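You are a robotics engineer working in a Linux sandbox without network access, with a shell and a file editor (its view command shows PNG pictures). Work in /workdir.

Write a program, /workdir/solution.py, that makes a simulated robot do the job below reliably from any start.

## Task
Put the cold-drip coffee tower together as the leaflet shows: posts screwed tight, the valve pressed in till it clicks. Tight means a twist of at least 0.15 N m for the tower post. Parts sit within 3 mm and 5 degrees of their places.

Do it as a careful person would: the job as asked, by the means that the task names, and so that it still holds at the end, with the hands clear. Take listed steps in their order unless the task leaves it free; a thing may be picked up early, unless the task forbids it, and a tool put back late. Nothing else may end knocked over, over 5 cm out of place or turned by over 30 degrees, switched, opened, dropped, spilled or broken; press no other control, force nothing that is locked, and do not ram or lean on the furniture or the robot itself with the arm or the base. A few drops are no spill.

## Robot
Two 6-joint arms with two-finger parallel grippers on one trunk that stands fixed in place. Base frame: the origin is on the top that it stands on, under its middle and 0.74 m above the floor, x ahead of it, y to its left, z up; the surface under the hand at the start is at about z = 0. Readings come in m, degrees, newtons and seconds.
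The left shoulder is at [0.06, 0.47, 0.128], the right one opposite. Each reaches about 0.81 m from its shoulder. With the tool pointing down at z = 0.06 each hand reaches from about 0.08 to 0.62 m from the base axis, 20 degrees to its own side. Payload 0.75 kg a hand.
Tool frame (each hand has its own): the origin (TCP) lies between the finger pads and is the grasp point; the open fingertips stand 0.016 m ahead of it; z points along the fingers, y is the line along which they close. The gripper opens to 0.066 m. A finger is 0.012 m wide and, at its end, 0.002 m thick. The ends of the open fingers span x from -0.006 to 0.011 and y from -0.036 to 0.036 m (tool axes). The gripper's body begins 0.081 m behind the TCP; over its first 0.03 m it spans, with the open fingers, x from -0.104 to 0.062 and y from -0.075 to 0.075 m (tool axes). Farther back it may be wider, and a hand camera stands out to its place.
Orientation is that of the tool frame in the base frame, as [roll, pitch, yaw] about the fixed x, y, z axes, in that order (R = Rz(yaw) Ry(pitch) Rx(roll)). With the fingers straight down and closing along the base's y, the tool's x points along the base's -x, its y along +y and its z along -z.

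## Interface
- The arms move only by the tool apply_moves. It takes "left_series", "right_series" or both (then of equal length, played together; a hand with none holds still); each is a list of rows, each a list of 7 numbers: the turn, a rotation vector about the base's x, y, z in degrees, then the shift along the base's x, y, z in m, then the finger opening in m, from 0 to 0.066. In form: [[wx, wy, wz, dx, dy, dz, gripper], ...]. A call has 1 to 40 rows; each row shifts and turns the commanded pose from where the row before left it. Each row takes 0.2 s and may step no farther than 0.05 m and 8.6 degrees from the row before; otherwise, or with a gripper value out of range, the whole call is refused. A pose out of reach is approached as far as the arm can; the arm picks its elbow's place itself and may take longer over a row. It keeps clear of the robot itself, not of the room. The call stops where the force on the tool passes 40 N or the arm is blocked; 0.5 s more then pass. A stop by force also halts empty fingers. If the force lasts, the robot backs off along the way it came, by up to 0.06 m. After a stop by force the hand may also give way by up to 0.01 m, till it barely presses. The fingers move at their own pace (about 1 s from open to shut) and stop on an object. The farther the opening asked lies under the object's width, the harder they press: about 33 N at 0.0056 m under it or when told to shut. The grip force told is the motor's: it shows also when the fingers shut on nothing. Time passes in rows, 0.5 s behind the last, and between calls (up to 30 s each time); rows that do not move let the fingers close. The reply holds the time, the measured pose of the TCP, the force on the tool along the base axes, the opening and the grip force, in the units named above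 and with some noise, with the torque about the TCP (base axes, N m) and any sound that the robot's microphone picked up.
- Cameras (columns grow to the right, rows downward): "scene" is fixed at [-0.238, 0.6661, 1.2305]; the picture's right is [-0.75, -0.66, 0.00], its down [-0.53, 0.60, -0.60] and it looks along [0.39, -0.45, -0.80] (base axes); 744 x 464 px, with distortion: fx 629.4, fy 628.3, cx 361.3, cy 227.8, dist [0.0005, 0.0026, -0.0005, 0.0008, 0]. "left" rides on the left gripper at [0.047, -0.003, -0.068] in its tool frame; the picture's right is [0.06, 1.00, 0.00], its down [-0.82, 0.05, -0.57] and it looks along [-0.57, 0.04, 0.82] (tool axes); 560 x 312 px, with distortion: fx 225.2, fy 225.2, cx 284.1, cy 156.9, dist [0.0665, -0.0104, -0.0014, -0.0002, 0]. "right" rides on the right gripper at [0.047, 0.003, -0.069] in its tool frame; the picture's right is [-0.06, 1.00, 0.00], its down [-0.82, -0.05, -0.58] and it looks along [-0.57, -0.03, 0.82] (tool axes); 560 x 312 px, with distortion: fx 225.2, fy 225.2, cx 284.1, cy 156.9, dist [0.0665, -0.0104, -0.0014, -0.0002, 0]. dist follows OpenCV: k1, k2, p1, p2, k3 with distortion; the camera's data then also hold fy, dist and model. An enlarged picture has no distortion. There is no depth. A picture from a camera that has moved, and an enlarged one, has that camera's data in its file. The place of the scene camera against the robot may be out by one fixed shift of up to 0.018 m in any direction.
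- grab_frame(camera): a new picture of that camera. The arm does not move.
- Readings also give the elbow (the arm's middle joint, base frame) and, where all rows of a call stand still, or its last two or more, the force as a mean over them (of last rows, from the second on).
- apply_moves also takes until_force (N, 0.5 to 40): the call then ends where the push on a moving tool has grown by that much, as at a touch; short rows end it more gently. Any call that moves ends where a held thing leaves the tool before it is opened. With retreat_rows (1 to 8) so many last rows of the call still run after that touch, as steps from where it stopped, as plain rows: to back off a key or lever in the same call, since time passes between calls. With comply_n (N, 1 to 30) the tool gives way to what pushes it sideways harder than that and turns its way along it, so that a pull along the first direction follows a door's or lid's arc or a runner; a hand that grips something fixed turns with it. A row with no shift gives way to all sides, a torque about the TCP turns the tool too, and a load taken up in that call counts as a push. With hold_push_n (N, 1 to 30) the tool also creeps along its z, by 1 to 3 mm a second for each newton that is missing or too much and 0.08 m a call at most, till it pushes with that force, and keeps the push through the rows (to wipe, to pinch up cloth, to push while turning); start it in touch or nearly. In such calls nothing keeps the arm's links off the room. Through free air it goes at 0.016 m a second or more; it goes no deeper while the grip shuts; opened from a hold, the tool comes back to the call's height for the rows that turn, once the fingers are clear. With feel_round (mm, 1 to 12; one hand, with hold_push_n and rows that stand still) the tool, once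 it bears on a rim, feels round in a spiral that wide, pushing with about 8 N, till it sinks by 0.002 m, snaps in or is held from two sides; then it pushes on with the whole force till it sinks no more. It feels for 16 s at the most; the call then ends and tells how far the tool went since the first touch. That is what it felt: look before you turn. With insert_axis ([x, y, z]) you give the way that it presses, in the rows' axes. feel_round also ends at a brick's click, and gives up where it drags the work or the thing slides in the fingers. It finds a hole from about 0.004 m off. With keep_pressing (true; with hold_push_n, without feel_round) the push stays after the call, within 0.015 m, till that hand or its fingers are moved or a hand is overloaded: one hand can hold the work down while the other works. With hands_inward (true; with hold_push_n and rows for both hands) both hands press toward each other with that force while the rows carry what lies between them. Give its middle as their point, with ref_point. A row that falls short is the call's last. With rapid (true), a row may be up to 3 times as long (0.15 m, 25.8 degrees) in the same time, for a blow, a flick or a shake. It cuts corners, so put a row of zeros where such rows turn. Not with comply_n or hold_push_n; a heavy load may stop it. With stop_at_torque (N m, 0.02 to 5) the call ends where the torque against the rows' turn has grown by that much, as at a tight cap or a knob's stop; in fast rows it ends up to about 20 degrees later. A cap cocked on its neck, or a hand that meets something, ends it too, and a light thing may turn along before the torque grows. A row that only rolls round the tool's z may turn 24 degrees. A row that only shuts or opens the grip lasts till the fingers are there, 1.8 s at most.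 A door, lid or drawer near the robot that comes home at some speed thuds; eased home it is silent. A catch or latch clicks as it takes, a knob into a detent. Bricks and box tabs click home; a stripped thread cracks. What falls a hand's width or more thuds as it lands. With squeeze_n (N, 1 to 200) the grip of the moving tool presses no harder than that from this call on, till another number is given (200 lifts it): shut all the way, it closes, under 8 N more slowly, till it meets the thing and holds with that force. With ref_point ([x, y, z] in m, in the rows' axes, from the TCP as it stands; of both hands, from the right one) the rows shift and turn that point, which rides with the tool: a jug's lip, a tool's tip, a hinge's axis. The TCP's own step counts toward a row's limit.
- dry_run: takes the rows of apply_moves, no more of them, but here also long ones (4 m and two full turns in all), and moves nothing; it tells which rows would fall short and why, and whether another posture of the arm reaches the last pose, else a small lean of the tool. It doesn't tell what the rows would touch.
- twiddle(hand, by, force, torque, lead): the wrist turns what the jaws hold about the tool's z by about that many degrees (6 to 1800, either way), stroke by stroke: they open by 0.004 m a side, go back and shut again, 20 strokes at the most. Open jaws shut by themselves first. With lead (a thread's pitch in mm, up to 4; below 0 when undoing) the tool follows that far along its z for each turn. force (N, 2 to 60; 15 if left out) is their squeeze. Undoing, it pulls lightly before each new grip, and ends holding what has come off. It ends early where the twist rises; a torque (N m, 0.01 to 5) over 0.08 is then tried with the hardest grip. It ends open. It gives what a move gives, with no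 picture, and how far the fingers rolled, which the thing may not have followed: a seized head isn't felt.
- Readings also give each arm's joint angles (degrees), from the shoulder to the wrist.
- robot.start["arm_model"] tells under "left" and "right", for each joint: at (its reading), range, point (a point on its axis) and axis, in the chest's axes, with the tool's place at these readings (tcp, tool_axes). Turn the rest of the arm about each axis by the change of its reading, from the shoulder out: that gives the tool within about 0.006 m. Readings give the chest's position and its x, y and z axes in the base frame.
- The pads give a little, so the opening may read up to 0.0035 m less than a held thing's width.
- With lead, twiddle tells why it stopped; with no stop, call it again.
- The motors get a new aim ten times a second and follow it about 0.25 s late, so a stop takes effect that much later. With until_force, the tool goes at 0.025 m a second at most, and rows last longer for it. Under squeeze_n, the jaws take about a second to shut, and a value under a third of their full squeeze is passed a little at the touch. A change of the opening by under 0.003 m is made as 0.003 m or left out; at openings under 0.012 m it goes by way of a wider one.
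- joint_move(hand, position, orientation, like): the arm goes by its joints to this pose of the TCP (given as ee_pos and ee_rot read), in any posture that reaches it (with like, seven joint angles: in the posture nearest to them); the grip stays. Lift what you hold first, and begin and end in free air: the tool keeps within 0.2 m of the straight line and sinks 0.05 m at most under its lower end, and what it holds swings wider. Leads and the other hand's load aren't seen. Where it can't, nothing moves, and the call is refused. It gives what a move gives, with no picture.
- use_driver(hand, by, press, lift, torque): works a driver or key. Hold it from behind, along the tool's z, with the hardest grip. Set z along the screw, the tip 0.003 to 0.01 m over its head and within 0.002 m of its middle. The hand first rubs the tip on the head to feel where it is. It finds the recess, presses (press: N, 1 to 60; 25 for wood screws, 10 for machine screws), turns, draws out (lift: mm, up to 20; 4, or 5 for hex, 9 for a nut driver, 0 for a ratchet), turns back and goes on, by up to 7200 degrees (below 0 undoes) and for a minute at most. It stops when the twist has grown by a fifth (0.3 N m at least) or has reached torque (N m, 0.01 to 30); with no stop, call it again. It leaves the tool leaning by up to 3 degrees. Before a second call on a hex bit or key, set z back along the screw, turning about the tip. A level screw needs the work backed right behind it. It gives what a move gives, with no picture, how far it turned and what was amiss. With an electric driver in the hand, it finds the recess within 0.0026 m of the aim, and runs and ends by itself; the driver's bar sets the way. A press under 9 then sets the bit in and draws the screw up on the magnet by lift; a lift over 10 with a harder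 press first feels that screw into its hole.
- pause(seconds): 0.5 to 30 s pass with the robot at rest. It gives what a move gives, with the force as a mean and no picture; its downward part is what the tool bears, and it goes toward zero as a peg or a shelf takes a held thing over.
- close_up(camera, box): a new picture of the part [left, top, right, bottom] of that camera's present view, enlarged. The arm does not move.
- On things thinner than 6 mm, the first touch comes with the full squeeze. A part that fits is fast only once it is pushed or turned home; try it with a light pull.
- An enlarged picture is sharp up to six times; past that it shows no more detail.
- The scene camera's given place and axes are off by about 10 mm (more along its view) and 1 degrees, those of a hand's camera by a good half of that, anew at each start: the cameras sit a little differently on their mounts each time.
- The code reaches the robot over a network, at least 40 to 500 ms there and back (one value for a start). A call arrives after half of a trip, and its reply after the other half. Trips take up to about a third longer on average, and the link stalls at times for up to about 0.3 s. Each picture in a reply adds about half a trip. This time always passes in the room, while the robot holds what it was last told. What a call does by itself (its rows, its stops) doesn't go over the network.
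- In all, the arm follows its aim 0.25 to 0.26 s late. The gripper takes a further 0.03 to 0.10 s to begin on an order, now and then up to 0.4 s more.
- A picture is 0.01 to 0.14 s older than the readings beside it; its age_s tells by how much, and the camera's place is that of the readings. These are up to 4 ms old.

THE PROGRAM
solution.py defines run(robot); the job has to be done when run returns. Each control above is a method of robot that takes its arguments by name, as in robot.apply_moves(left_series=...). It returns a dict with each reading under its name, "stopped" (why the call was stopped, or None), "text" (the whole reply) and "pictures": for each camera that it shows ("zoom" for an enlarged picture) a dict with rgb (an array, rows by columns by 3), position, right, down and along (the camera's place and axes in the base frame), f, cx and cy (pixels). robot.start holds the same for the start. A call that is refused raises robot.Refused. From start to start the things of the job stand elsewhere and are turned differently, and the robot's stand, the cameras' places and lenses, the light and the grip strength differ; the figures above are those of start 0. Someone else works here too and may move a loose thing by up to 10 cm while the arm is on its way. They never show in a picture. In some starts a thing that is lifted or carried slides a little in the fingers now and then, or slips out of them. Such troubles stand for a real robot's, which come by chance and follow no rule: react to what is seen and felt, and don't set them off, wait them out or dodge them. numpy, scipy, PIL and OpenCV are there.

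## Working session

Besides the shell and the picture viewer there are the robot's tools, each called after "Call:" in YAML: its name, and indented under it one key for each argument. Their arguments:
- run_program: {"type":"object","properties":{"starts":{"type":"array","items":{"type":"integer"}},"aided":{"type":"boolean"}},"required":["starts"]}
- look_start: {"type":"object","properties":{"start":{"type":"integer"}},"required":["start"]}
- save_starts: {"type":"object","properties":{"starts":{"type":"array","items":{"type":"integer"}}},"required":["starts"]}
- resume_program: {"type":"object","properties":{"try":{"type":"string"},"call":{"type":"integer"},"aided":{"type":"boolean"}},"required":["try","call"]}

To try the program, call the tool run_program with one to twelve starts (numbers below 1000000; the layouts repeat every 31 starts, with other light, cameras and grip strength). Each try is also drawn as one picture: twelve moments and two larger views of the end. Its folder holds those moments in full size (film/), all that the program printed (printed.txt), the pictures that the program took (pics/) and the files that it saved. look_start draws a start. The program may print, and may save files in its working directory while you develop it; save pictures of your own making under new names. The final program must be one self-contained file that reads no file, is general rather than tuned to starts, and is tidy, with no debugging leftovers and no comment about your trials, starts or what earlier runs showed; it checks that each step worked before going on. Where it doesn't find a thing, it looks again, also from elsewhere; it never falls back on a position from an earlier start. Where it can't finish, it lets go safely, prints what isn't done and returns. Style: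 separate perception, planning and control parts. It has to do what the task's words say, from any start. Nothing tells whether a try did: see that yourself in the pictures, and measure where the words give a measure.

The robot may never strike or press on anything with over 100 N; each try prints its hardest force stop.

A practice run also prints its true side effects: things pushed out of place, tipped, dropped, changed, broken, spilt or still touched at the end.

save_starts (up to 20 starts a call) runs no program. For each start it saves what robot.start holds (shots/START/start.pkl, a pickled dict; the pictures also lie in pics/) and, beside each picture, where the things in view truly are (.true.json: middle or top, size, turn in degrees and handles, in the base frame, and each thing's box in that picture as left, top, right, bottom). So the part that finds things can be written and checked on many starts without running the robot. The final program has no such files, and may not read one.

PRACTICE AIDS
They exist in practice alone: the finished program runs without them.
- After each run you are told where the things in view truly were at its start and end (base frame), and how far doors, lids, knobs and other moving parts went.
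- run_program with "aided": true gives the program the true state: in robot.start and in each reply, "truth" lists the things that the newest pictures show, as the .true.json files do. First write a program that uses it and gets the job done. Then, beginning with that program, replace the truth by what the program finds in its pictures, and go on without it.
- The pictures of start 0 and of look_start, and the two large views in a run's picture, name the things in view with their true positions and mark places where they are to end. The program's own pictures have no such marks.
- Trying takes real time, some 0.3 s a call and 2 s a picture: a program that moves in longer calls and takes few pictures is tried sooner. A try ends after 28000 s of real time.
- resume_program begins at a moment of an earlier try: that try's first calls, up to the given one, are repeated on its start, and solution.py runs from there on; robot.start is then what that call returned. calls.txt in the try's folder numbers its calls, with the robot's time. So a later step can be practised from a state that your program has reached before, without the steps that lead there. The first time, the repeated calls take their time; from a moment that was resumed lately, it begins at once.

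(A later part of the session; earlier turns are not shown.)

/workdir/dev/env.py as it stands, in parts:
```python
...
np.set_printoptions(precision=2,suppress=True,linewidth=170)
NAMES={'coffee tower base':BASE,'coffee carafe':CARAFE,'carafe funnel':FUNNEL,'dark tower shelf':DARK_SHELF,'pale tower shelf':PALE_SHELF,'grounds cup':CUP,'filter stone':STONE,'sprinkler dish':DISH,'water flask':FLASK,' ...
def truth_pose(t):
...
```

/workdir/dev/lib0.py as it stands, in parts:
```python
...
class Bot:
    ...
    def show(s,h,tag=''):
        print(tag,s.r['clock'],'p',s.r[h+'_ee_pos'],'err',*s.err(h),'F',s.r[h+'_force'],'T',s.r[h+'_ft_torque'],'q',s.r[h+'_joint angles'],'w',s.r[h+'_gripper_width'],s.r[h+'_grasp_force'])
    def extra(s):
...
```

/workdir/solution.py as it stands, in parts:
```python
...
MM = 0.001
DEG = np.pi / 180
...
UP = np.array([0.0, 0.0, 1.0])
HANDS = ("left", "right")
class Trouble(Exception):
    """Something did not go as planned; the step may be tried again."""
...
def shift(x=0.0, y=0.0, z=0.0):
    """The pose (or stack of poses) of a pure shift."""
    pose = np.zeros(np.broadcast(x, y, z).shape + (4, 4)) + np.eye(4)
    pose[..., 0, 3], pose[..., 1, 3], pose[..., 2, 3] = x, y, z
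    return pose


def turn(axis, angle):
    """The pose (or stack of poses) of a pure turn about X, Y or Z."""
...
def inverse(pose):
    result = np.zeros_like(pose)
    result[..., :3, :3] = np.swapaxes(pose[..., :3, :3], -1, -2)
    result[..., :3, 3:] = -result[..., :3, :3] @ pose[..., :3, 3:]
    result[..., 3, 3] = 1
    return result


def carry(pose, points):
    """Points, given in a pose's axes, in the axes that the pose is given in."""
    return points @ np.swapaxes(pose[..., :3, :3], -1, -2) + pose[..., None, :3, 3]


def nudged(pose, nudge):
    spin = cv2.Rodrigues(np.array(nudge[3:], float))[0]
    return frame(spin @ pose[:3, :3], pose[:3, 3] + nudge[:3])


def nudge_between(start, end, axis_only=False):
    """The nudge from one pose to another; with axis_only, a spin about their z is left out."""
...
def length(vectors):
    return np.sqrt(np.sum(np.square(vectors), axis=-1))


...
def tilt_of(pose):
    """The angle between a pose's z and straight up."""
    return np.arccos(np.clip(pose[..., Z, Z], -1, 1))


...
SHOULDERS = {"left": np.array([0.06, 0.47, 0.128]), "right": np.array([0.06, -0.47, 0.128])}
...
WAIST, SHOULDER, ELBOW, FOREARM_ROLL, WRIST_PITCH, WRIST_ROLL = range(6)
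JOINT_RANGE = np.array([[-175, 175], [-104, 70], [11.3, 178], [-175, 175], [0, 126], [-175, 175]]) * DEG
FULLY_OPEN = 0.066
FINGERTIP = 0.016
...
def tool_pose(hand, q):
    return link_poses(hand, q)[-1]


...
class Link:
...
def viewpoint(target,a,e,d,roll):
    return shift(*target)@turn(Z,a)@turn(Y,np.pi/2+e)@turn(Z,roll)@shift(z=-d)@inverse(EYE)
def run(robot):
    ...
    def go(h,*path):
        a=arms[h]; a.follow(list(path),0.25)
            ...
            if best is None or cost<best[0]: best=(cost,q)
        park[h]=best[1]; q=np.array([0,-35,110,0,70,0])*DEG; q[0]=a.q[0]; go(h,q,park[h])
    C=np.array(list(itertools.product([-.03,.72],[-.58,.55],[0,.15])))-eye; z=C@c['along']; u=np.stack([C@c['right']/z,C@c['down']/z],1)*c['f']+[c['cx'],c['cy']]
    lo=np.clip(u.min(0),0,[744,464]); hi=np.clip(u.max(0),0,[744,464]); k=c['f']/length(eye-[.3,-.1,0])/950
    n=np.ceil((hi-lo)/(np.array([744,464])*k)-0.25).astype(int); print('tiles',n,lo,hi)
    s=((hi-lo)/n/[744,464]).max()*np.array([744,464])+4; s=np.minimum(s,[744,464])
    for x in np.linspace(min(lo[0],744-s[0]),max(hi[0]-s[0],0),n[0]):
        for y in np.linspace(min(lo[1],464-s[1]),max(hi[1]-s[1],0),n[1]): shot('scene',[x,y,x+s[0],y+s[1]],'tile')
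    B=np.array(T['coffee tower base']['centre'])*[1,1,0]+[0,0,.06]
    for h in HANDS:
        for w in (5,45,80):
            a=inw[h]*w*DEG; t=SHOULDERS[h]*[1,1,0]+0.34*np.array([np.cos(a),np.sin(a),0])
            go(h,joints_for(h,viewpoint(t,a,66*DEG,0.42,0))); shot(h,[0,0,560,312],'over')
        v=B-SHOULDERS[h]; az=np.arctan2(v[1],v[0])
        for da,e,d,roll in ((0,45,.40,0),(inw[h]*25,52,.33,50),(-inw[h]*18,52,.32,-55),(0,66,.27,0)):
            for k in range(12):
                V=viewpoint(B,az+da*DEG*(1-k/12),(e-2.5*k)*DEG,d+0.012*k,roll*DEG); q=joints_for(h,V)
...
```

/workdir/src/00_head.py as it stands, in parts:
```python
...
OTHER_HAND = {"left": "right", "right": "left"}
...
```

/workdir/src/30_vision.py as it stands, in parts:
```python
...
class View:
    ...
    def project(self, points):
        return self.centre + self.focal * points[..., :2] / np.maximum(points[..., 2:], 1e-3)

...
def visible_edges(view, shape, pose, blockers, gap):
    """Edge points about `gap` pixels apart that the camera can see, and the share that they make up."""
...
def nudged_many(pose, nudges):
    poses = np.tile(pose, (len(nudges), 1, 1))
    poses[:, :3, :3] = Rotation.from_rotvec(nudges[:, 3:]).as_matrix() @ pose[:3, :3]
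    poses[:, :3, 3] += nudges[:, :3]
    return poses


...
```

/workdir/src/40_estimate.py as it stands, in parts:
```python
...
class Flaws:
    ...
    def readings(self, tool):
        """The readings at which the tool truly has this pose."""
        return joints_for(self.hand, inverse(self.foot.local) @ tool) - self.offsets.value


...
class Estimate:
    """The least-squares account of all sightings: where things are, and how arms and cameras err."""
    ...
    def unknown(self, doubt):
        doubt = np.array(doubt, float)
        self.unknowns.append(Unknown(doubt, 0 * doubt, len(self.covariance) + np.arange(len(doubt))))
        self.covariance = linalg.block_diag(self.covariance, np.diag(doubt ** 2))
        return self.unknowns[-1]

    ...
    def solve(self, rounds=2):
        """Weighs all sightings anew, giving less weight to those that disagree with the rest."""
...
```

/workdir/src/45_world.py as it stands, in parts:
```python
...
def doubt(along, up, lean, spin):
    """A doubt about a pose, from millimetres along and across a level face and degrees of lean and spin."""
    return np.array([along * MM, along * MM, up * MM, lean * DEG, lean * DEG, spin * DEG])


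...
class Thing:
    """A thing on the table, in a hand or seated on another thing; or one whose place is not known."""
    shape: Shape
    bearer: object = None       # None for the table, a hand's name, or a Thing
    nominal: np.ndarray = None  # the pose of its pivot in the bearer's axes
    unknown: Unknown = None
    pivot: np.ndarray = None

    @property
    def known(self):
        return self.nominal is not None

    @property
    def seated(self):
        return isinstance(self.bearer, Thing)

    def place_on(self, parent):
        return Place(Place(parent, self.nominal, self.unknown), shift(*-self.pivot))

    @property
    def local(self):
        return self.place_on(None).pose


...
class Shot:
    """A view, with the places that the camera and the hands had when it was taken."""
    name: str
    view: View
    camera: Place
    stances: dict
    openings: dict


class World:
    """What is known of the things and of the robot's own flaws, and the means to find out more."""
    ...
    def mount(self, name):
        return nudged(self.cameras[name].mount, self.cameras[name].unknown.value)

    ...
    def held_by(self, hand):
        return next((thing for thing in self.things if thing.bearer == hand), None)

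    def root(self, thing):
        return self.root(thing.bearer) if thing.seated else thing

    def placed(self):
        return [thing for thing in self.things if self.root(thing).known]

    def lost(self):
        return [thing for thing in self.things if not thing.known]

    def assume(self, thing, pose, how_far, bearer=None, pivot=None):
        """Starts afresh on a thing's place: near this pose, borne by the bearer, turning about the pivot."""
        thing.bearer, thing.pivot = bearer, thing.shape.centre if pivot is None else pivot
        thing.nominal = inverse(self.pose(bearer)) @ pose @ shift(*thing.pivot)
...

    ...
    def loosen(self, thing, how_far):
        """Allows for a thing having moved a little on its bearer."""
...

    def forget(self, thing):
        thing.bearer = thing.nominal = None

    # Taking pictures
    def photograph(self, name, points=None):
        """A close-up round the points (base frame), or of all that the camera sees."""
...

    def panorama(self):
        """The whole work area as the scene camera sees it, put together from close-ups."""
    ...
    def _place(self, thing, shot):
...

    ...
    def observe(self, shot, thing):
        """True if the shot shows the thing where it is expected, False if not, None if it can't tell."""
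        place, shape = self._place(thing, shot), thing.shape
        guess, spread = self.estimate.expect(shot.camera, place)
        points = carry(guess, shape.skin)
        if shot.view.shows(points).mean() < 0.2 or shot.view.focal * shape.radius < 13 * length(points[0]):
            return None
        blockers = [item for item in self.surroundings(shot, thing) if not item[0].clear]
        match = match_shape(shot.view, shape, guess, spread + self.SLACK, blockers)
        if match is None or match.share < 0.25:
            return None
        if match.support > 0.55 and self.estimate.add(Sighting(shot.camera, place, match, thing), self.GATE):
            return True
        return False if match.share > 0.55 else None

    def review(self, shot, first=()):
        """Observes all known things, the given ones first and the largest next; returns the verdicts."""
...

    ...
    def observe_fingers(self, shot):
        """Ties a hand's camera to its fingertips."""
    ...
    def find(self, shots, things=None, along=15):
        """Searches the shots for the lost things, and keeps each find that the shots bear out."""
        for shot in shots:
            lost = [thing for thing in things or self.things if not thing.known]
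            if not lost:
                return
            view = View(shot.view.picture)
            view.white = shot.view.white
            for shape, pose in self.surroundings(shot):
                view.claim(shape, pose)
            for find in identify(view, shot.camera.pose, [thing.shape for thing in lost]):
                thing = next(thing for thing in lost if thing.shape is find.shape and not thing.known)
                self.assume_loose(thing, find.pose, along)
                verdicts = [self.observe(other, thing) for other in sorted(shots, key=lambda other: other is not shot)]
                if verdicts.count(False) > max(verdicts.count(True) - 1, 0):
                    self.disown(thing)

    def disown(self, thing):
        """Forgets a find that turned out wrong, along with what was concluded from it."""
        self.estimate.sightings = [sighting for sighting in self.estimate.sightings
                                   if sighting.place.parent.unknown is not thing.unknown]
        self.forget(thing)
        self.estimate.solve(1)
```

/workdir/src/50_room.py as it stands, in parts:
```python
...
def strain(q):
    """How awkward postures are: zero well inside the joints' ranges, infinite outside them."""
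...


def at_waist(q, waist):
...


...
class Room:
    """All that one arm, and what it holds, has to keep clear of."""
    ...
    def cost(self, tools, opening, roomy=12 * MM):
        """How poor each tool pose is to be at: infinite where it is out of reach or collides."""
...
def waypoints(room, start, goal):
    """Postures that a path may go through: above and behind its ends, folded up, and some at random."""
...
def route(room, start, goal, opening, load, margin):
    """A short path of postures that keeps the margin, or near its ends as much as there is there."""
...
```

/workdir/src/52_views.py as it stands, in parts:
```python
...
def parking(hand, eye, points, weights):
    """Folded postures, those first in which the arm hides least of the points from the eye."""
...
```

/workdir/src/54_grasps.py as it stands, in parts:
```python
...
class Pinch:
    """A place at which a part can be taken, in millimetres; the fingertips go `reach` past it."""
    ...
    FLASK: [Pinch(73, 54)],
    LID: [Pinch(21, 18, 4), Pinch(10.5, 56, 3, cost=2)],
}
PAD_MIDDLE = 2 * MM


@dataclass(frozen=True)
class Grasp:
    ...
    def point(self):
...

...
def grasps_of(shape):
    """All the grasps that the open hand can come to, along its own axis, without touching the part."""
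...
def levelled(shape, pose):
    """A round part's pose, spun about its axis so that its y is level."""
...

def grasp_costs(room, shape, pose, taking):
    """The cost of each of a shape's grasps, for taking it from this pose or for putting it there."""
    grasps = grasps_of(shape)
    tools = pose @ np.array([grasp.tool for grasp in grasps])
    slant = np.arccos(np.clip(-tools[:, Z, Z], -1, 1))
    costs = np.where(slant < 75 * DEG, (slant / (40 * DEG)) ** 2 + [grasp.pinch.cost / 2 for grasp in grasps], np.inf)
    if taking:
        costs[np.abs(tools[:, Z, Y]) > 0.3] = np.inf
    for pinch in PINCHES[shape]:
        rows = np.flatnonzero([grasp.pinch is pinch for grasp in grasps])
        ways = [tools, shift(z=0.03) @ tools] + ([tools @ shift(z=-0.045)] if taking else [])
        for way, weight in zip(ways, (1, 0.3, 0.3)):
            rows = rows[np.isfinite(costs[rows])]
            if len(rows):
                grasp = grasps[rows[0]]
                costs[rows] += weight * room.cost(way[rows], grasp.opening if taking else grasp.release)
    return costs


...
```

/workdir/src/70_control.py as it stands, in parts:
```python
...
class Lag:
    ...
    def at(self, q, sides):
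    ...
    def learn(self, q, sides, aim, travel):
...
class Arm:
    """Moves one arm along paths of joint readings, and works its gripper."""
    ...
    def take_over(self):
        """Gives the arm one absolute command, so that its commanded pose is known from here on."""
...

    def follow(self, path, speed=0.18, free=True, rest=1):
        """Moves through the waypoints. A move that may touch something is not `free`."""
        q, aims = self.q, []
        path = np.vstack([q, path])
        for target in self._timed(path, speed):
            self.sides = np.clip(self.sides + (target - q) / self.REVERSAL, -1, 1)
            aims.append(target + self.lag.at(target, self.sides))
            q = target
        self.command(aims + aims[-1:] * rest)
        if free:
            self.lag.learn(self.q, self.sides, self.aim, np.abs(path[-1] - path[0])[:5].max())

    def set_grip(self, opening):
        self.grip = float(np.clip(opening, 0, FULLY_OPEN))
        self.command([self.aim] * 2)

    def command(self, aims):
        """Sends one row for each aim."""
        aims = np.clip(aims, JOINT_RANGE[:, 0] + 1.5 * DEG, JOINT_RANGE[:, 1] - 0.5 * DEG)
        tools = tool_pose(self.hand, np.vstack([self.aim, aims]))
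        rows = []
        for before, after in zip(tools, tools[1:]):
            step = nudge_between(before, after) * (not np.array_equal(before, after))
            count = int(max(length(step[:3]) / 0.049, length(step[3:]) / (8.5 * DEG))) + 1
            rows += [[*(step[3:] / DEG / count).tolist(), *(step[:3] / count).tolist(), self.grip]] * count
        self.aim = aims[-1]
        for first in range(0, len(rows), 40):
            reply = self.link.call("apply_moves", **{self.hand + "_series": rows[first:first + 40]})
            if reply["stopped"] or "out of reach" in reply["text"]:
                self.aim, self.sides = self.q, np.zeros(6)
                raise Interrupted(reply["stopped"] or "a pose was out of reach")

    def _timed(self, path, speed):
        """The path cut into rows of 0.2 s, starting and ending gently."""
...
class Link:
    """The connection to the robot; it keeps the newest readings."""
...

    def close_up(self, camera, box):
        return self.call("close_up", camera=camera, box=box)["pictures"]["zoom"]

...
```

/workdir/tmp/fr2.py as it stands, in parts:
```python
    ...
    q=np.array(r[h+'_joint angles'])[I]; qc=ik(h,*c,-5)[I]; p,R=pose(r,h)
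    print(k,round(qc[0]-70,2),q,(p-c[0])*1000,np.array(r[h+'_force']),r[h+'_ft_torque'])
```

```bash
cd /workdir && python3 - <<'EOF'
p='/workdir/src/54_grasps.py'; s=open(p).read()
s=s[:s.index('def grasp_costs')]
s=s.replace('LID: [Pinch(21, 18, 4), Pinch(10.5, 56, 3, cost=2)]','LID: [Pinch(22.5, 18, 4), Pinch(10.5, 56, 3, cost=2)]')
s=s.replace('PAD_MIDDLE = 2 * MM\n','PAD_MIDDLE = 2 * MM\nSTANDOFF = 45 * MM\n')
s+='''def way_costs(room, tools, opening, taking):
    """The cost of working at each tool pose and of rising from it; in taking, also of coming along its axis."""
    slant = np.arccos(np.clip(-tools[:, Z, Z], -1, 1))
    costs = np.where(slant < 75 * DEG, (slant / (40 * DEG)) ** 2, np.inf)
    ways = [(tools, 1), (shift(z=0.03) @ tools, 0.3)]
    if taking:
        costs[np.abs(tools[:, Z, Y]) > 0.3] = np.inf
        ways += [(tools @ shift(z=-back), 0.15) for back in (STANDOFF, STANDOFF / 2)]
    for way, weight in ways:
        rows = np.flatnonzero(np.isfinite(costs))
        costs[rows] += weight * room.cost(way[rows], opening)
    return costs


def grasp_costs(room, shape, pose, taking):
    """The cost of each of a shape's grasps, for taking it from this pose or for putting it there."""
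    costs = []
    for pinch, grasps in itertools.groupby(grasps_of(shape), lambda grasp: grasp.pinch):
        grasps = list(grasps)
        tools = pose @ np.array([grasp.tool for grasp in grasps])
        costs.append(pinch.cost / 2 + way_costs(room, tools, grasps[0].opening if taking else grasps[0].release, taking))
    return np.concatenate(costs)


def best_of_like(shape, costs):
    """For each grasp, the least cost among those that hold the part alike."""
    if not shape.round:
        return costs
    return np.repeat(costs.reshape(-1, len(Pinch.yaws)).min(axis=1), len(Pinch.yaws))


@dataclass(frozen=True)
class Seat:
    """Where a part belongs: a pose on its support, into which it goes by `depth`."""
    support: object
    local: np.ndarray
    depth: float
    drops: tuple = (0.0,)       # the heights from which it may be let go

    def pose(self, world):
        return world.pose(self.support) @ self.local


DROP_COST = 150


def seating_costs(room, shape, pose, drops):
    costs = [grasp_costs(room, shape, shift(z=drop) @ pose, False) + DROP_COST * drop for drop in drops]
    return best_of_like(shape, np.min(costs, axis=0))


def placements(room, thing, grasp, pose, drops):
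    """The poses, best first, at which a held thing can be let go at this pose, spun any way that is alike."""
    spins = np.arange(0, 360 if thing.shape.round else 1, 10) * DEG
    goals = np.concatenate([shift(z=drop) @ pose @ turn(Z, spins) for drop in drops])
    costs = way_costs(room, goals @ inverse(thing.local), grasp.release, False) + DROP_COST * np.repeat(drops, len(spins))
    return goals[np.argsort(costs)[:np.isfinite(costs).sum()]]
'''
open(p,'w').write(s)

p='/workdir/src/70_control.py'; s=open(p).read()
s=s.replace('''    def follow(self, path, speed=0.18, free=True, rest=1):
        """Moves through the waypoints. A move that may touch something is not `free`."""
        q, aims = self.q, []
        path = np.vstack([q, path])
        for target in self._timed(path, speed):
            self.sides = np.clip(self.sides + (target - q) / self.REVERSAL, -1, 1)
            aims.append(target + self.lag.at(target, self.sides))
            q = target
        self.command(aims + aims[-1:] * rest)
        if free:
            self.lag.learn(self.q, self.sides, self.aim, np.abs(path[-1] - path[0])[:5].max())
''','''    def follow(self, legs, speed, free=True):
        """Moves along each leg's waypoints, easing at its end. A move that may touch something is not `free`."""
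        q = start = self.q
        aims = []
        for leg in legs:
            for target in self._timed(np.vstack([q, leg]), speed):
                self.sides = np.clip(self.sides + (target - q) / self.REVERSAL, -1, 1)
                aims.append(target + self.lag.at(target, self.sides))
                q = target
        self.command(aims + aims[-1:])
        if free:
            self.lag.learn(self.q, self.sides, self.aim, np.abs(q - start)[:WRIST_ROLL].max())
''')
s=s.replace('''    def set_grip(self, opening):
        self.grip = float(np.clip(opening, 0, FULLY_OPEN))
        self.command([self.aim] * 2)

    def command(self, aims):''','''    def set_grip(self, opening, **options):
        self.grip = float(np.clip(opening, 0, FULLY_OPEN))
        self.command([self.aim] * 2, **options)

    def command(self, aims, **options):''')
s=s.replace('''**{self.hand + "_series": rows[first:first + 40]})''','''**{self.hand + "_series": rows[first:first + 40]}, **options)''')
open(p,'w').write(s)
EOF
cat > src/75_hand.py <<'EOF'
class Hand:
    """One arm at work: it moves by the world's calibration and keeps the world up to date."""
    IN_GRIP = np.array([2 * MM, 0.7 * MM, 2 * MM, 2 * DEG, 4 * DEG, 2 * DEG])

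    def __init__(self, world, name):
        self.world, self.name = world, name
        self.arm, self.flaws = Arm(world.link, name), world.flaws[name]
        self.grasp = None
        self.parking = at_waist(FOLDED[1], 0)

    @property
    def tool(self):
        return self.world.tool(self.name)

    @property
    def held(self):
        return self.world.held_by(self.name)

    def room(self, *but):
        return Room(self.world, self.name, but)

    # Moving

    def travel(self, q, margin=20 * MM):
        """Goes to a posture by a free path."""
        load = self.held and (self.held.shape, self.held.local)
        self.arm.follow(route(self.room(), self.arm.q, q, self.arm.opening, load, margin), 0.2)

    def travel_to(self, tool):
        self.travel(self.flaws.readings(tool))

    def glide(self, tool, speed=0.06, free=True):
        """Moves the tool in a straight line."""
        nudge = nudge_between(self.tool, tool)
        count = int(max(length(nudge[:3]) / 0.015, length(nudge[3:]) / (5 * DEG))) + 1
        q = self.flaws.readings(nudged_many(self.tool, np.outer(np.arange(1, count + 1) / count, nudge)))
        if not np.all((q > JOINT_RANGE[:, 0]) & (q < JOINT_RANGE[:, 1])):
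            raise Trouble(f"the {self.name} arm can't go straight on")
        self.arm.follow([q], speed, free)

    def settle(self, tool, within=0.7 * MM):
        """Glides to a pose and corrects what is left over."""
        for _ in range(5):
            self.glide(tool)
            error = nudge_between(self.tool, tool)
            if length(error[:2]) < within and abs(error[Z]) < 1.5 * within and length(error[3:]) < 0.5 * DEG:
                return

    def rise(self, height):
        """Goes straight up, by the height or as far as the arm reaches."""
        tools = shift(z=np.linspace(height, 0, 8, endpoint=False)) @ self.tool
        within_reach = tools[np.isfinite(strain(self.flaws.readings(tools)))]
        if len(within_reach):
            self.glide(within_reach[0], 0.08)

    def park(self):
        if np.abs(self.arm.q - self.parking).max() > 3 * DEG:
            self.travel(self.parking)

    # Looking

    def look(self, *things, around=()):
        """Looks at the things past the fingertips; returns the shot and the verdicts."""
        tips = carry(self.tool, np.array([[0, -0.5, 0], [0, 0.5, 0]]) * (self.arm.opening + 0.02) + FINGERTIP * UP)
        return self.world.look(self.name, things, [tips, *around])

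    def look_from_afar(self, target, distance, seen_from=(), headroom=25 * MM):
        """Goes to where the target can be seen and takes a whole picture; None if there is no such place."""
        blockers = [(thing.shape, self.world.pose(thing)) for thing in self.world.placed()
                    if thing.shape.distance(carry(inverse(self.world.pose(thing)), target[None]))[0] > 0.03]
        q = viewpoint(self.room(), target, distance, blockers + FIXTURES, seen_from, headroom)
        if q is None:
            return None
        self.travel(q, headroom)
        return self.world.photograph(self.name)

    # Taking and letting go

    def sight(self, thing):
        """Makes sure that a thing is still where it was; else it counts as lost."""
        self.world.loosen(thing, doubt(4, 0.3, 0.2, 3) if self.world.stands_flat(thing) else doubt(4, 3, 3, 3))
        shot, verdicts = self.look(thing)
        if not verdicts[thing] and not self.world.look("scene", [thing])[1][thing]:
            self.world.lose(thing)
            raise Trouble(f"the {thing.shape.name} is not where it was")
        return shot

    def take(self, thing, grasp):
        """Comes up to a thing, looking twice on the way, and pinches it."""
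        world = self.world
        heading = levelled(thing.shape, world.pose(thing)) @ grasp.tool

        def pinching():
            nudge = nudge_between(heading @ inverse(grasp.tool), world.pose(thing), thing.shape.round)
            return nudged(heading @ inverse(grasp.tool), nudge) @ grasp.tool

        self.arm.set_grip(grasp.opening)
        standoffs = heading @ shift(z=-STANDOFF * np.array([2.4, 2, 1.6, 1.3, 1]))
        self.travel_to(standoffs[np.argmax(np.isfinite(self.room().cost(standoffs, grasp.opening)))])
        world.observe_fingers(self.sight(thing))
        self.settle(pinching() @ shift(z=-STANDOFF), 1.5 * MM)
        self.sight(thing)
        if not np.isfinite(way_costs(self.room(thing), pinching()[None], grasp.opening, True)[0]):
            raise Trouble(f"there is no room to take the {thing.shape.name} this way")
        self.settle(pinching() @ shift(z=-0.016))
        self.glide(pinching(), 0.04, free=False)
        if length(nudge_between(self.tool, pinching())[:3]) > 4 * MM:
            self.glide(self.tool @ shift(z=-STANDOFF))
            raise Trouble(f"the fingers met something on the way to the {thing.shape.name}")
        self.pinch(thing, grasp)

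    def pinch(self, thing, grasp):
        self.arm.set_grip(0)
        if not self.has(grasp):
            self.arm.set_grip(grasp.opening)
            self.glide(self.tool @ shift(z=-STANDOFF))
            raise Trouble(f"the fingers missed the {thing.shape.name}")
        pose = self.world.pose(thing)
        aside = carry(inverse(self.tool) @ pose, grasp.point[None])[0, Y]
        self.world.assume(thing, shift(*-aside * self.tool[:3, Y]) @ pose, self.IN_GRIP, self.name, grasp.point)
        self.grasp = grasp

    def has(self, grasp):
        return -4.5 * MM < self.arm.opening - grasp.width < 2 * MM

    def inspect(self, *others):
        """Finds out how the held thing lies in the fingers now; returns the shot."""
        thing = self.held
        if not self.has(self.grasp):
            raise Trouble(f"the {thing.shape.name} has slipped")
        self.world.loosen(thing, self.IN_GRIP)
        shot, verdicts = self.look(thing, *others)
        if not verdicts[thing]:
            self.world.loosen(thing, self.IN_GRIP * 3)
            if not self.world.observe(shot, thing):
                raise Trouble(f"the {thing.shape.name} can't be made out in the hand")
        return shot

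    def let_go(self, support):
        thing = self.held
        self.arm.set_grip(self.grasp.release)
        self.world.assume(thing, self.world.pose(thing), doubt(2, 3, 3, 2), support)

    # Setting down

    def aim(self, goal, height):
        """The tool pose that brings the held thing to a height over its goal."""
        pose = self.world.pose(self.held)
        nudge = nudge_between(pose, shift(z=height) @ goal, self.held.shape.round)
        return nudged(pose, nudge) @ inverse(self.held.local)

    def height_over(self, goal):
        return self.world.pose(self.held)[Z, 3] - goal[Z, 3]

    def bring(self, seat, overhead):
        """Carries the held thing to just over its seat; returns the height at which it is to be let go."""
        world, thing = self.world, self.held
        for goal in placements(self.room(), thing, self.grasp, seat.pose(world), seat.drops)[:4]:
            tools = shift(z=np.linspace(max(overhead - goal[Z, 3], 0.03), 0.03, 8)) @ goal @ inverse(thing.local)
            try:
                self.travel_to(tools[np.argmax(strain(self.flaws.readings(tools)) < 1)])
                break
            except Interrupted:
                raise
            except Trouble:
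                continue
        else:
            raise Trouble(f"the {thing.shape.name} can't be set down as it is held")
        drop = goal[Z, 3] - seat.pose(world)[Z, 3]
        self.inspect()
        if self.height_over(seat.pose(world)) > seat.depth + 0.03:
            self.glide(self.aim(seat.pose(world), self.height_over(seat.pose(world))))
        self.glide(self.aim(seat.pose(world), seat.depth + 8 * MM))
        self.inspect()
        world.look("scene", [thing, seat.support or thing])
        self.settle(self.aim(seat.pose(world), seat.depth + 2.5 * MM), 0.5 * MM)
        return drop

    def lower(self, seat, until):
        """Lowers the held thing in short steps, till it is at this height or something bears it."""
        goal = seat.pose(self.world)
        wanted = self.height_over(goal)
        while wanted > until:
            wanted = max(wanted - (8 * MM if 12 * MM < wanted < seat.depth - 5 * MM else 3 * MM), until)
            self.glide(self.aim(goal, wanted), 0.03, free=False)
            if self.height_over(goal) > wanted + 3 * MM:
                break
        return self.height_over(goal)
EOF
cat > src/80_task.py <<'EOF'
# ======================================================================================
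# TASK
# ======================================================================================

@dataclass(frozen=True)
class Step:
    """A line of the leaflet, in millimetres: a part goes onto its support, and in by `depth`."""
    shape: Shape
    support: Shape
    at: tuple
    depth: float
    drops: tuple = (0,)


STEPS = [
    Step(CARAFE, BASE, (0, 0, 24), 6),
    Step(FUNNEL, CARAFE, (0, 0, 65), 7),
    Step(DARK_SHELF, BASE, (0, 0, 126), 20),
    *(Step(POST, BASE, (x, y, 138), 8) for x, y in STUDS),
    Step(CUP, DARK_SHELF, (0, 0, -6), 18),
    Step(STONE, CUP, (0, 0, 21.5), 52.5, (0, 4, 8, 13, 18)),
    Step(DISH, CUP, (0, 0, 67), 7),
    Step(PALE_SHELF, BASE, (0, 0, 226), 12),
    Step(VALVE, PALE_SHELF, (0, 0, -12), 24),
    Step(FLASK, VALVE, (0, 0, 29), 11),
    Step(LID, FLASK, (0, 0, 72), 8),
]
FURNITURE = [LEAFLET, RACK, BLOCK]


class Builder:
    """Puts the tower together, step by step."""

    def __init__(self, robot):
        self.world = World(Link(robot), [BASE, *FURNITURE, *(step.shape for step in STEPS)])
        self.hands = {name: Hand(self.world, name) for name in HANDS}
        self.base = self.world.things[0]

    def thing(self, shape):
        return next(thing for thing in self.world.things if thing.shape is shape)

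    def turn_of(self, name):
        """Gets the other arm out of the way, and returns the named hand."""
        self.hands[OTHER_HAND[name]].park()
        return self.hands[name]

    # Getting to know the table

    def fold_arms(self):
        eye = self.world.mount("scene")[:3, 3]
        points = np.array(list(itertools.product(np.linspace(0.1, 0.55, 8), np.linspace(-0.5, 0.4, 12), (0, 0.1))))
        for hand in self.hands.values():
            hand.parking = parking(hand.name, eye, points, 1.0 + 3 * (np.abs(points[:, Y]) < 0.15))[0]
            hand.arm.take_over()
            hand.arm.follow([at_waist(FOLDED[0], hand.arm.q[WAIST]), hand.parking], 0.2)

    def survey(self):
        """Finds all things, and calibrates the arms and the cameras on them."""
        world = self.world
        self.fold_arms()
        shots = [world.panorama()]
        world.find(shots)
        for hand in self.hands.values():
            inward = -1 if hand.name == "left" else 1
            targets = [(carry(world.pose(self.base), 0.06 * UP[None])[0], 0.3)] * 3
            targets += [(SHOULDERS[hand.name] * [1, 1, 0] + turn(Z, inward * waist * DEG)[:3, X] * 0.34, 0.38)
                        for waist in (80, 45, 5)]
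            seen_from = []
            for target, distance in targets:
                shot = hand.look_from_afar(target, distance, seen_from, Room.FAR)
                if shot:
                    seen_from.append(hand.arm.q)
                    shots.append(shot)
                    world.observe_fingers(shot)
                    world.review(shot, [self.base])
                    world.estimate.solve(1)
            hand.park()
        world.confirm(shots)
        world.find(shots[:0:-1] + shots[:1])
        world.estimate.solve()

    # The steps

    def seat_of(self, step):
        return Seat(self.thing(step.support), shift(*np.array(step.at) * MM), step.depth * MM,
                    tuple(drop * MM for drop in step.drops))

    def choose(self, things, seat):
        """The best hand, part and grasp for bringing one of the things to the seat."""
        world, shape, options = self.world, things[0].shape, []
        for name in HANDS:
            for thing in things:
                room = Room(world, name, [thing], self.hands[OTHER_HAND[name]].parking)
                costs = grasp_costs(room, shape, levelled(shape, world.pose(thing)), True)
                costs += seating_costs(room, shape, seat.pose(world), seat.drops)
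                options.append((costs.min(), name, thing, grasps_of(shape)[costs.argmin()]))
        cost, *choice = min(options, key=lambda option: option[0])
        if not np.isfinite(cost):
            raise Trouble(f"no hand can bring the {shape.name} to its place")
        return choice

    def overhead(self):
        tower = [thing for thing in self.world.placed() if self.world.root(thing) is self.base]
        return max(self.world.pose(thing)[Z, 3] + thing.shape.height for thing in tower) + 0.015

    def install(self, step):
        world, seat = self.world, self.seat_of(step)
        name, thing, grasp = self.choose([t for t in world.placed() if t.shape is step.shape and not t.seated], seat)
        hand = self.turn_of(name)
        hand.take(thing, grasp)
        hand.rise(0.04)
        hand.inspect()
        drop = hand.bring(seat, self.overhead())
        hand.lower(seat, drop - 2.5 * MM * (drop == 0))
        hand.inspect()
        hand.let_go(seat.support)
        hand.rise(0.05)
        hand.look(thing)
        world.look("scene", [thing])
        world.assume(thing, seat.pose(world), doubt(0.7, 0.2, 0.2, 0.4), seat.support)


def run(robot):
    builder = Builder(robot)
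    builder.survey()
    for step in STEPS:
        builder.install(step)
EOF
python3 - <<'EOF'
p='/workdir/src/45_world.py'; s=open(p).read()
s=s.replace('''    def forget(self, thing):
        thing.bearer = thing.nominal = None
''','''    def stands_flat(self, thing):
        pose = self.pose(thing)
        return thing.bearer is None and tilt_of(pose) < 0.5 * DEG and abs(pose[Z, 3]) < 0.6 * MM

    def lose(self, thing):
        thing.last_seen = carry(self.pose(thing), thing.shape.centre[None])[0]
        thing.bearer = thing.nominal = None
''')
s=s.replace('''    pivot: np.ndarray = None

''','''    pivot: np.ndarray = None
    last_seen: np.ndarray = None

''')
s=s.replace("        self.forget(thing)\n","        self.lose(thing)\n")
s=s.replace('''        place, shape = self._place(thing, shot), thing.shape
''','''        if (thing, thing.unknown) not in shot.verdicts or not shot.verdicts[thing, thing.unknown]:
            shot.verdicts[thing, thing.unknown] = self._observe(shot, thing)
        return shot.verdicts[thing, thing.unknown]

    def _observe(self, shot, thing):
        place, shape = self._place(thing, shot), thing.shape
''')
s=s.replace('''    openings: dict

''','''    openings: dict
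    verdicts: dict = field(default_factory=dict)

''')
s=s.replace('''                verdicts = [self.observe(other, thing) for other in sorted(shots, key=lambda other: other is not shot)]
                if verdicts.count(False) > max(verdicts.count(True) - 1, 0):
                    self.disown(thing)
''','''                self.confirm(sorted(shots, key=lambda other: other is not shot), [thing])

    def confirm(self, shots, things=None):
        """Forgets the things that the shots speak against."""
        for thing in things or self.placed():
            verdicts = [self.observe(shot, thing) for shot in shots]
            if verdicts.count(False) > max(verdicts.count(True) - 1, 0):
                self.disown(thing)
''')
open(p,'w').write(s)
EOF
cat > dev/hook.py <<'EOF'
# ---------------- development hook (not part of the final program)
import pickle,time,io,os,traceback,sys
np.set_printoptions(precision=1,suppress=True,linewidth=200)
_T0=time.time(); _LOG=open('log.txt','w'); _S=dict(calls=0,clock=0,truth={},shots=0,world=None,rec=[],tcall=0)
def log(*a): print(f"[{_S['calls']} {_S['clock']:.0f}s {time.time()-_T0:.0f}]",*a,file=_LOG,flush=True)
_N={'coffee tower base':BASE,'coffee carafe':CARAFE,'carafe funnel':FUNNEL,'dark tower shelf':DARK_SHELF,'pale tower shelf':PALE_SHELF,'grounds cup':CUP,'filter stone':STONE,'sprinkler dish':DISH,'water flask':FLASK,'flask lid':LID,'tower post':POST,'drip valve':VALVE}
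_call=Link.call
def _c(self,control,**k):
    t=time.time(); _S['calls']+=1
    r=_call(self,control,**k); _S['tcall']+=time.time()-t
    _S['clock']=r.get('clock',_S['clock'])
    if r.get('truth'): _S['truth']=r['truth']
    extra=[l for l in r['text'].split('\n') if l and not l.startswith(('clock','left','right','chest'))] if control!='close_up' else []
    if r['stopped'] or extra: log('   REPLY',control,r['stopped'],extra)
    return r
Link.call=_c
_cmd=Arm.command
def _cm(self,aims,**o):
    try: _cmd(self,aims,**o)
    finally:
        r=self.link.reading; h=self.hand
        _S['rec'].append(dict(call=_S['calls'],hand=h,aim=self.aim.copy(),q=self.q.copy(),sides=self.sides.copy(),rows=len(aims),grip=self.grip,opening=self.opening,force=r[h+'_force'],torque=r[h+'_ft_torque'],gf=r[h+'_grasp_force'],corr=self.lag.correction.copy()))
Arm.command=_cm
def _terr(w,t):
    c=carry(w.pose(t),t.shape.centre[None])[0]; e=[(length(c-u['centre']),u) for u in _S['truth'] if _N.get(u['name']) is t.shape]
    if not e: return ''
    u=min(e,key=lambda x:x[0])[1]; return f"err{(c-u['centre'])*1000} tilt {tilt_of(w.pose(t))/DEG:.1f}/{u['tilt']}"
_ms=match_shape
def match_shape(*a):
    m=_ms(*a); _S['match']=m; return m
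_ob=World._observe
def _o(self,shot,thing):
    _S['match']=None; _S['misfit']=None; v=_ob(self,shot,thing); m=_S['match']
    if m is not None: shot.__dict__.setdefault('notes',[]).append((thing.shape,m.pose,v,f"{thing.shape.name[:6]}:{ {True:'Y',False:'N',None:'?'}[v]} {m.support:.2f}/{m.share:.2f}"+(f"/{_S['misfit']:.0f}" if _S['misfit'] is not None else '')))
    return v
World._observe=_o
_add=Estimate.add
def _a(self,s,limit):
    r=_add(self,s,limit); _S['misfit']=s.misfit; return r
Estimate.add=_a
def _draw(w,shot):
    notes=shot.__dict__.get('notes',[]); v=shot.view; k=1 if v.size[0]>700 else 1.5
    im=cv2.resize(v.rgb[:,:,::-1],None,fx=k,fy=k,interpolation=cv2.INTER_CUBIC)
    for s,T,ok,_ in notes:
        e,_=visible_edges(v,s,T,[],6)
        for u in v.project(carry(T,e.points)): cv2.circle(im,tuple(int(round(a*8)) for a in (u+.5)*k-.5),6,{True:(0,255,0),False:(0,0,255),None:(255,0,255)}[ok],-1,cv2.LINE_AA,3)
    cv2.imwrite(f"v{shot.n:03d}_{shot.name}.jpg",im)
_sh=World._shot
def _s(self,name,pic):
    s=_sh(self,name,pic); s.n=_S['calls']; _S['world']=self; return s
World._shot=_s
_rv=World.review
def _r(self,shot,first=()):
    n=len(shot.__dict__.get('notes',[])); t=time.time(); v=_rv(self,shot,first)
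    log('   shot',shot.name,f'f{shot.view.focal:.0f} {time.time()-t:.1f}s',', '.join(x[3] for x in shot.__dict__.get('notes',[])[n:]),'|',*[_terr(self,t) for t in list(first)[:1]]); _draw(self,shot); return v
World.review=_r
_of=World.observe_fingers
def _f(self,shot):
    _S['misfit']=None; v=_of(self,shot); m=_S['match']; log('   fingers',v,m and round(m.support,2),_S['misfit'] and round(_S['misfit'])); return v
World.observe_fingers=_f
def _wrap(cls,name,after=None,before=None):
    f=getattr(cls,name)
    def g(self,*a,**k):
        if before: before(self,*a,**k)
        r=f(self,*a,**k)
        if after: after(self,r,*a,**k)
        return r
    setattr(cls,name,g)
def _things(w):
    for t in w.things: log('     ',t.shape.name,carry(w.pose(t),t.shape.centre[None])[0]*1000 if w.root(t).known else 'LOST',_terr(w,t) if w.root(t).known else '')
_wrap(World,'find',lambda w,r,*a,**k:log('find; lost:',[t.shape.name for t in w.lost()]))
_wrap(World,'disown',before=lambda w,t:log('DISOWN',t.shape.name))
def _gl(h,r,tool,speed=0,free=True):
    e=nudge_between(tool,h.tool); R=h.world.link.reading; log('      glide','' if free else 'touch',e[:3]*1000,e[3:]/DEG,'F',R[h.name+'_force'],'T',R[h.name+'_ft_torque'],'z %.1f'%(h.tool[2,3]*1000))
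_wrap(Hand,'glide',_gl)
_wrap(Hand,'travel',lambda h,r,q,*a:log('      travel',h.name,q/DEG,'err',(tool_pose(h.name,h.arm.q)-tool_pose(h.name,q))[:3,3]*1000))
_wrap(Hand,'take',lambda h,r,t,g:log('  taken, opening',h.arm.opening),lambda h,t,g:log('  take',h.name,t.shape.name,g.pinch.height,g.pinch.at,'lean',g.lean,'yaw',g.yaw))
def _ins(h,r,*a):
    e=nudge_between(inverse(h.grasp.tool)@shift(*h.grasp.point),h.held.local@shift(*h.grasp.point),h.held.shape.round); log('  in hand',e[:3]*1000,e[3:]/DEG)
_wrap(Hand,'inspect',_ins)
_wrap(Hand,'lower',lambda h,r,*a:log('  lowered to %.1f'%(r*1000)))
_wrap(Arm,'set_grip',lambda a,r,o,**k:log('      grip',round(o*1000,1),'->',a.opening*1000,a.link.reading[a.hand+'_grasp_force']))
class _P(pickle.Pickler):
    def persistent_id(s,o):
        if isinstance(o,Link): return 'link'
        if isinstance(o,(type,Shape)):
            for k,v in globals().items():
                if v is o and (isinstance(o,Shape) or o.__module__==Link.__module__): return k
def save_state(b,tag):
    buf=io.BytesIO(); _P(buf).dump(b); open(f"state_{_S['calls']}.pkl",'wb').write(buf.getvalue()); log('STATE',tag)
def load_state(path,link):
    class U(pickle.Unpickler):
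        def persistent_load(s,k): return link if k=='link' else globals()[k]
    _S['calls']=int(path.split('_')[-1][:-4]); return U(io.BytesIO(path_bytes(path))).load()
def path_bytes(p): return open(p,'rb').read()
def _sv(b,r):
    w=b.world; _S['truth']=w.link.robot.start.get('truth',[]); _things(w)
    for h in HANDS: log(h,'offsets',w.flaws[h].offsets.value/DEG,'foot',w.flaws[h].foot.unknown.value*1000,'cam',w.cameras[h].unknown.value*1000)
_wrap(Builder,'survey',_sv)
_wrap(Builder,'install',before=lambda b,step:save_state(b,f'step {STEPS.index(step)} {step.shape.name}'))
_run=run
def run(robot):
    try: (globals().get('dev_run') or _run)(robot)
    except Exception: log(traceback.format_exc()); print(traceback.format_exc()[-700:])
    finally:
        pickle.dump(_S['rec'],open('rec.pkl','wb')); print(f"real {time.time()-_T0:.0f}s, in calls {_S['tcall']:.0f}s, calls {_S['calls']}, cwd {os.getcwd()}")
EOF
cat > dev/mk.sh <<'EOF'
#!/bin/bash
# mk.sh [extra dev files...] : development build; mk.sh final : clean build
cd /workdir
if [ "$1" = final ]; then python3 dev/join.py > solution.py; else (python3 dev/join.py; cat dev/hook.py "$@") > solution.py; fi
python3 -m py_compile solution.py && wc -l solution.py
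EOF
cat > dev/join.py <<'EOF'
import glob
print("\n\n\n".join(open(f).read().strip("\n") for f in sorted(glob.glob('/workdir/src/*.py'))))
EOF
chmod +x dev/mk.sh
cat > dev/x1.py <<'EOF'
def dev_run(robot):
    b=Builder(robot); b.survey()
    for step in STEPS[:3]: b.install(step)
    save_state(b,'end')
EOF
dev/mk.sh dev/x1.py
```

```text
2280 solution.py
```

Call:
run_program:
  starts: [0]
  aided: true

```text
start 0: the program ran to its end; ended at 123 s after 45 calls; force stops 0; side effects: wj drip carafe is still touched; picture: runs/012_start0/film.png
truly, at the start (base frame, m): coffee tower base middle [0.187, -0.078, 0.073], turned 87.0 degrees; coffee carafe middle [0.338, 0.053, 0.036], turned 118.0 degrees; carafe funnel middle [0.009, 0.15, 0.01], turned -9.0 degrees; dark tower shelf middle [0.23, 0.29, 0.018], turned -90.0 degrees; pale tower shelf middle [0.368, 0.373, 0.015], turned 77.0 degrees; grounds cup middle [0.511, -0.364, 0.037], turned -118.0 degrees; filter stone middle [0.259, -0.37, 0.022], turned -27.0 degrees; sprinkler dish middle [0.423, -0.497, 0.01], turned -168.0 degrees; water flask middle [0.219, -0.476, 0.04], turned -95.0 degrees; flask lid middle [0.509, -0.139, 0.014], turned 76.0 degrees; tower post middle [0.105, -0.206, 0.05], turned -84.0 degrees; tower post middle [0.284, -0.24, 0.05], turned -70.0 degrees; tower post middle [0.164, -0.241, 0.05], turned -111.0 degrees; drip valve middle [0.403, -0.062, 0.02], turned 23.0 degrees; leaflet middle [0.556, 0.289, 0.133], turned -91.0 degrees
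truly, at the end (base frame, m): coffee tower base middle [0.187, -0.078, 0.073], turned 87.0 degrees; coffee carafe middle [0.339, 0.054, 0.071], turned 118.0 degrees; carafe funnel middle [0.009, 0.15, 0.01], turned -9.0 degrees; dark tower shelf middle [0.23, 0.29, 0.018], turned -90.0 degrees; pale tower shelf middle [0.368, 0.373, 0.015], turned 77.0 degrees; grounds cup middle [0.511, -0.364, 0.037], turned -118.0 degrees; filter stone middle [0.259, -0.37, 0.022], turned -27.0 degrees; sprinkler dish middle [0.423, -0.497, 0.01], turned -168.0 degrees; water flask middle [0.219, -0.476, 0.04], turned -95.0 degrees; flask lid middle [0.509, -0.139, 0.014], turned 76.0 degrees; tower post middle [0.105, -0.206, 0.05], turned -84.0 degrees; tower post middle [0.284, -0.24, 0.05], turned -70.0 degrees; tower post middle [0.164, -0.241, 0.05], turned -111.0 degrees; drip valve middle [0.403, -0.062, 0.02], turned 23.0 degrees; leaflet middle [0.556, 0.289, 0.133], turned -91.0 degrees
Traceback (most recent call last):
  File "solution.py", line 2273, in run
    try: (globals().get('dev_run') or _run)(robot)
         ~~~~~~~~~~~~~~~~~~~~~~~~~~~~~~~~~~^^^^^^^
  File "solution.py", line 2279, in dev_run
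    for step in STEPS[:3]: b.install(step)
                           ~~~~~~~~~^^^^^^
  File "solution.py", line 2235, in g
    r=f(self,*a,**k)
  File "solution.py", line 2155, in install
    hand.inspect()
    ~~~~~~~~~~~~^^
  File "solution.py", line 2235, in g
    r=f(self,*a,**k)
  File "solution.py", line 1989, in inspect
    raise Trouble(f"the {thing.shape.name} can't be made out in the hand")
<run_path>.Trouble: the carafe can't be made out in the hand

real 91s, in calls 65s, calls 45, cwd /workdir/runs/012_start0
```

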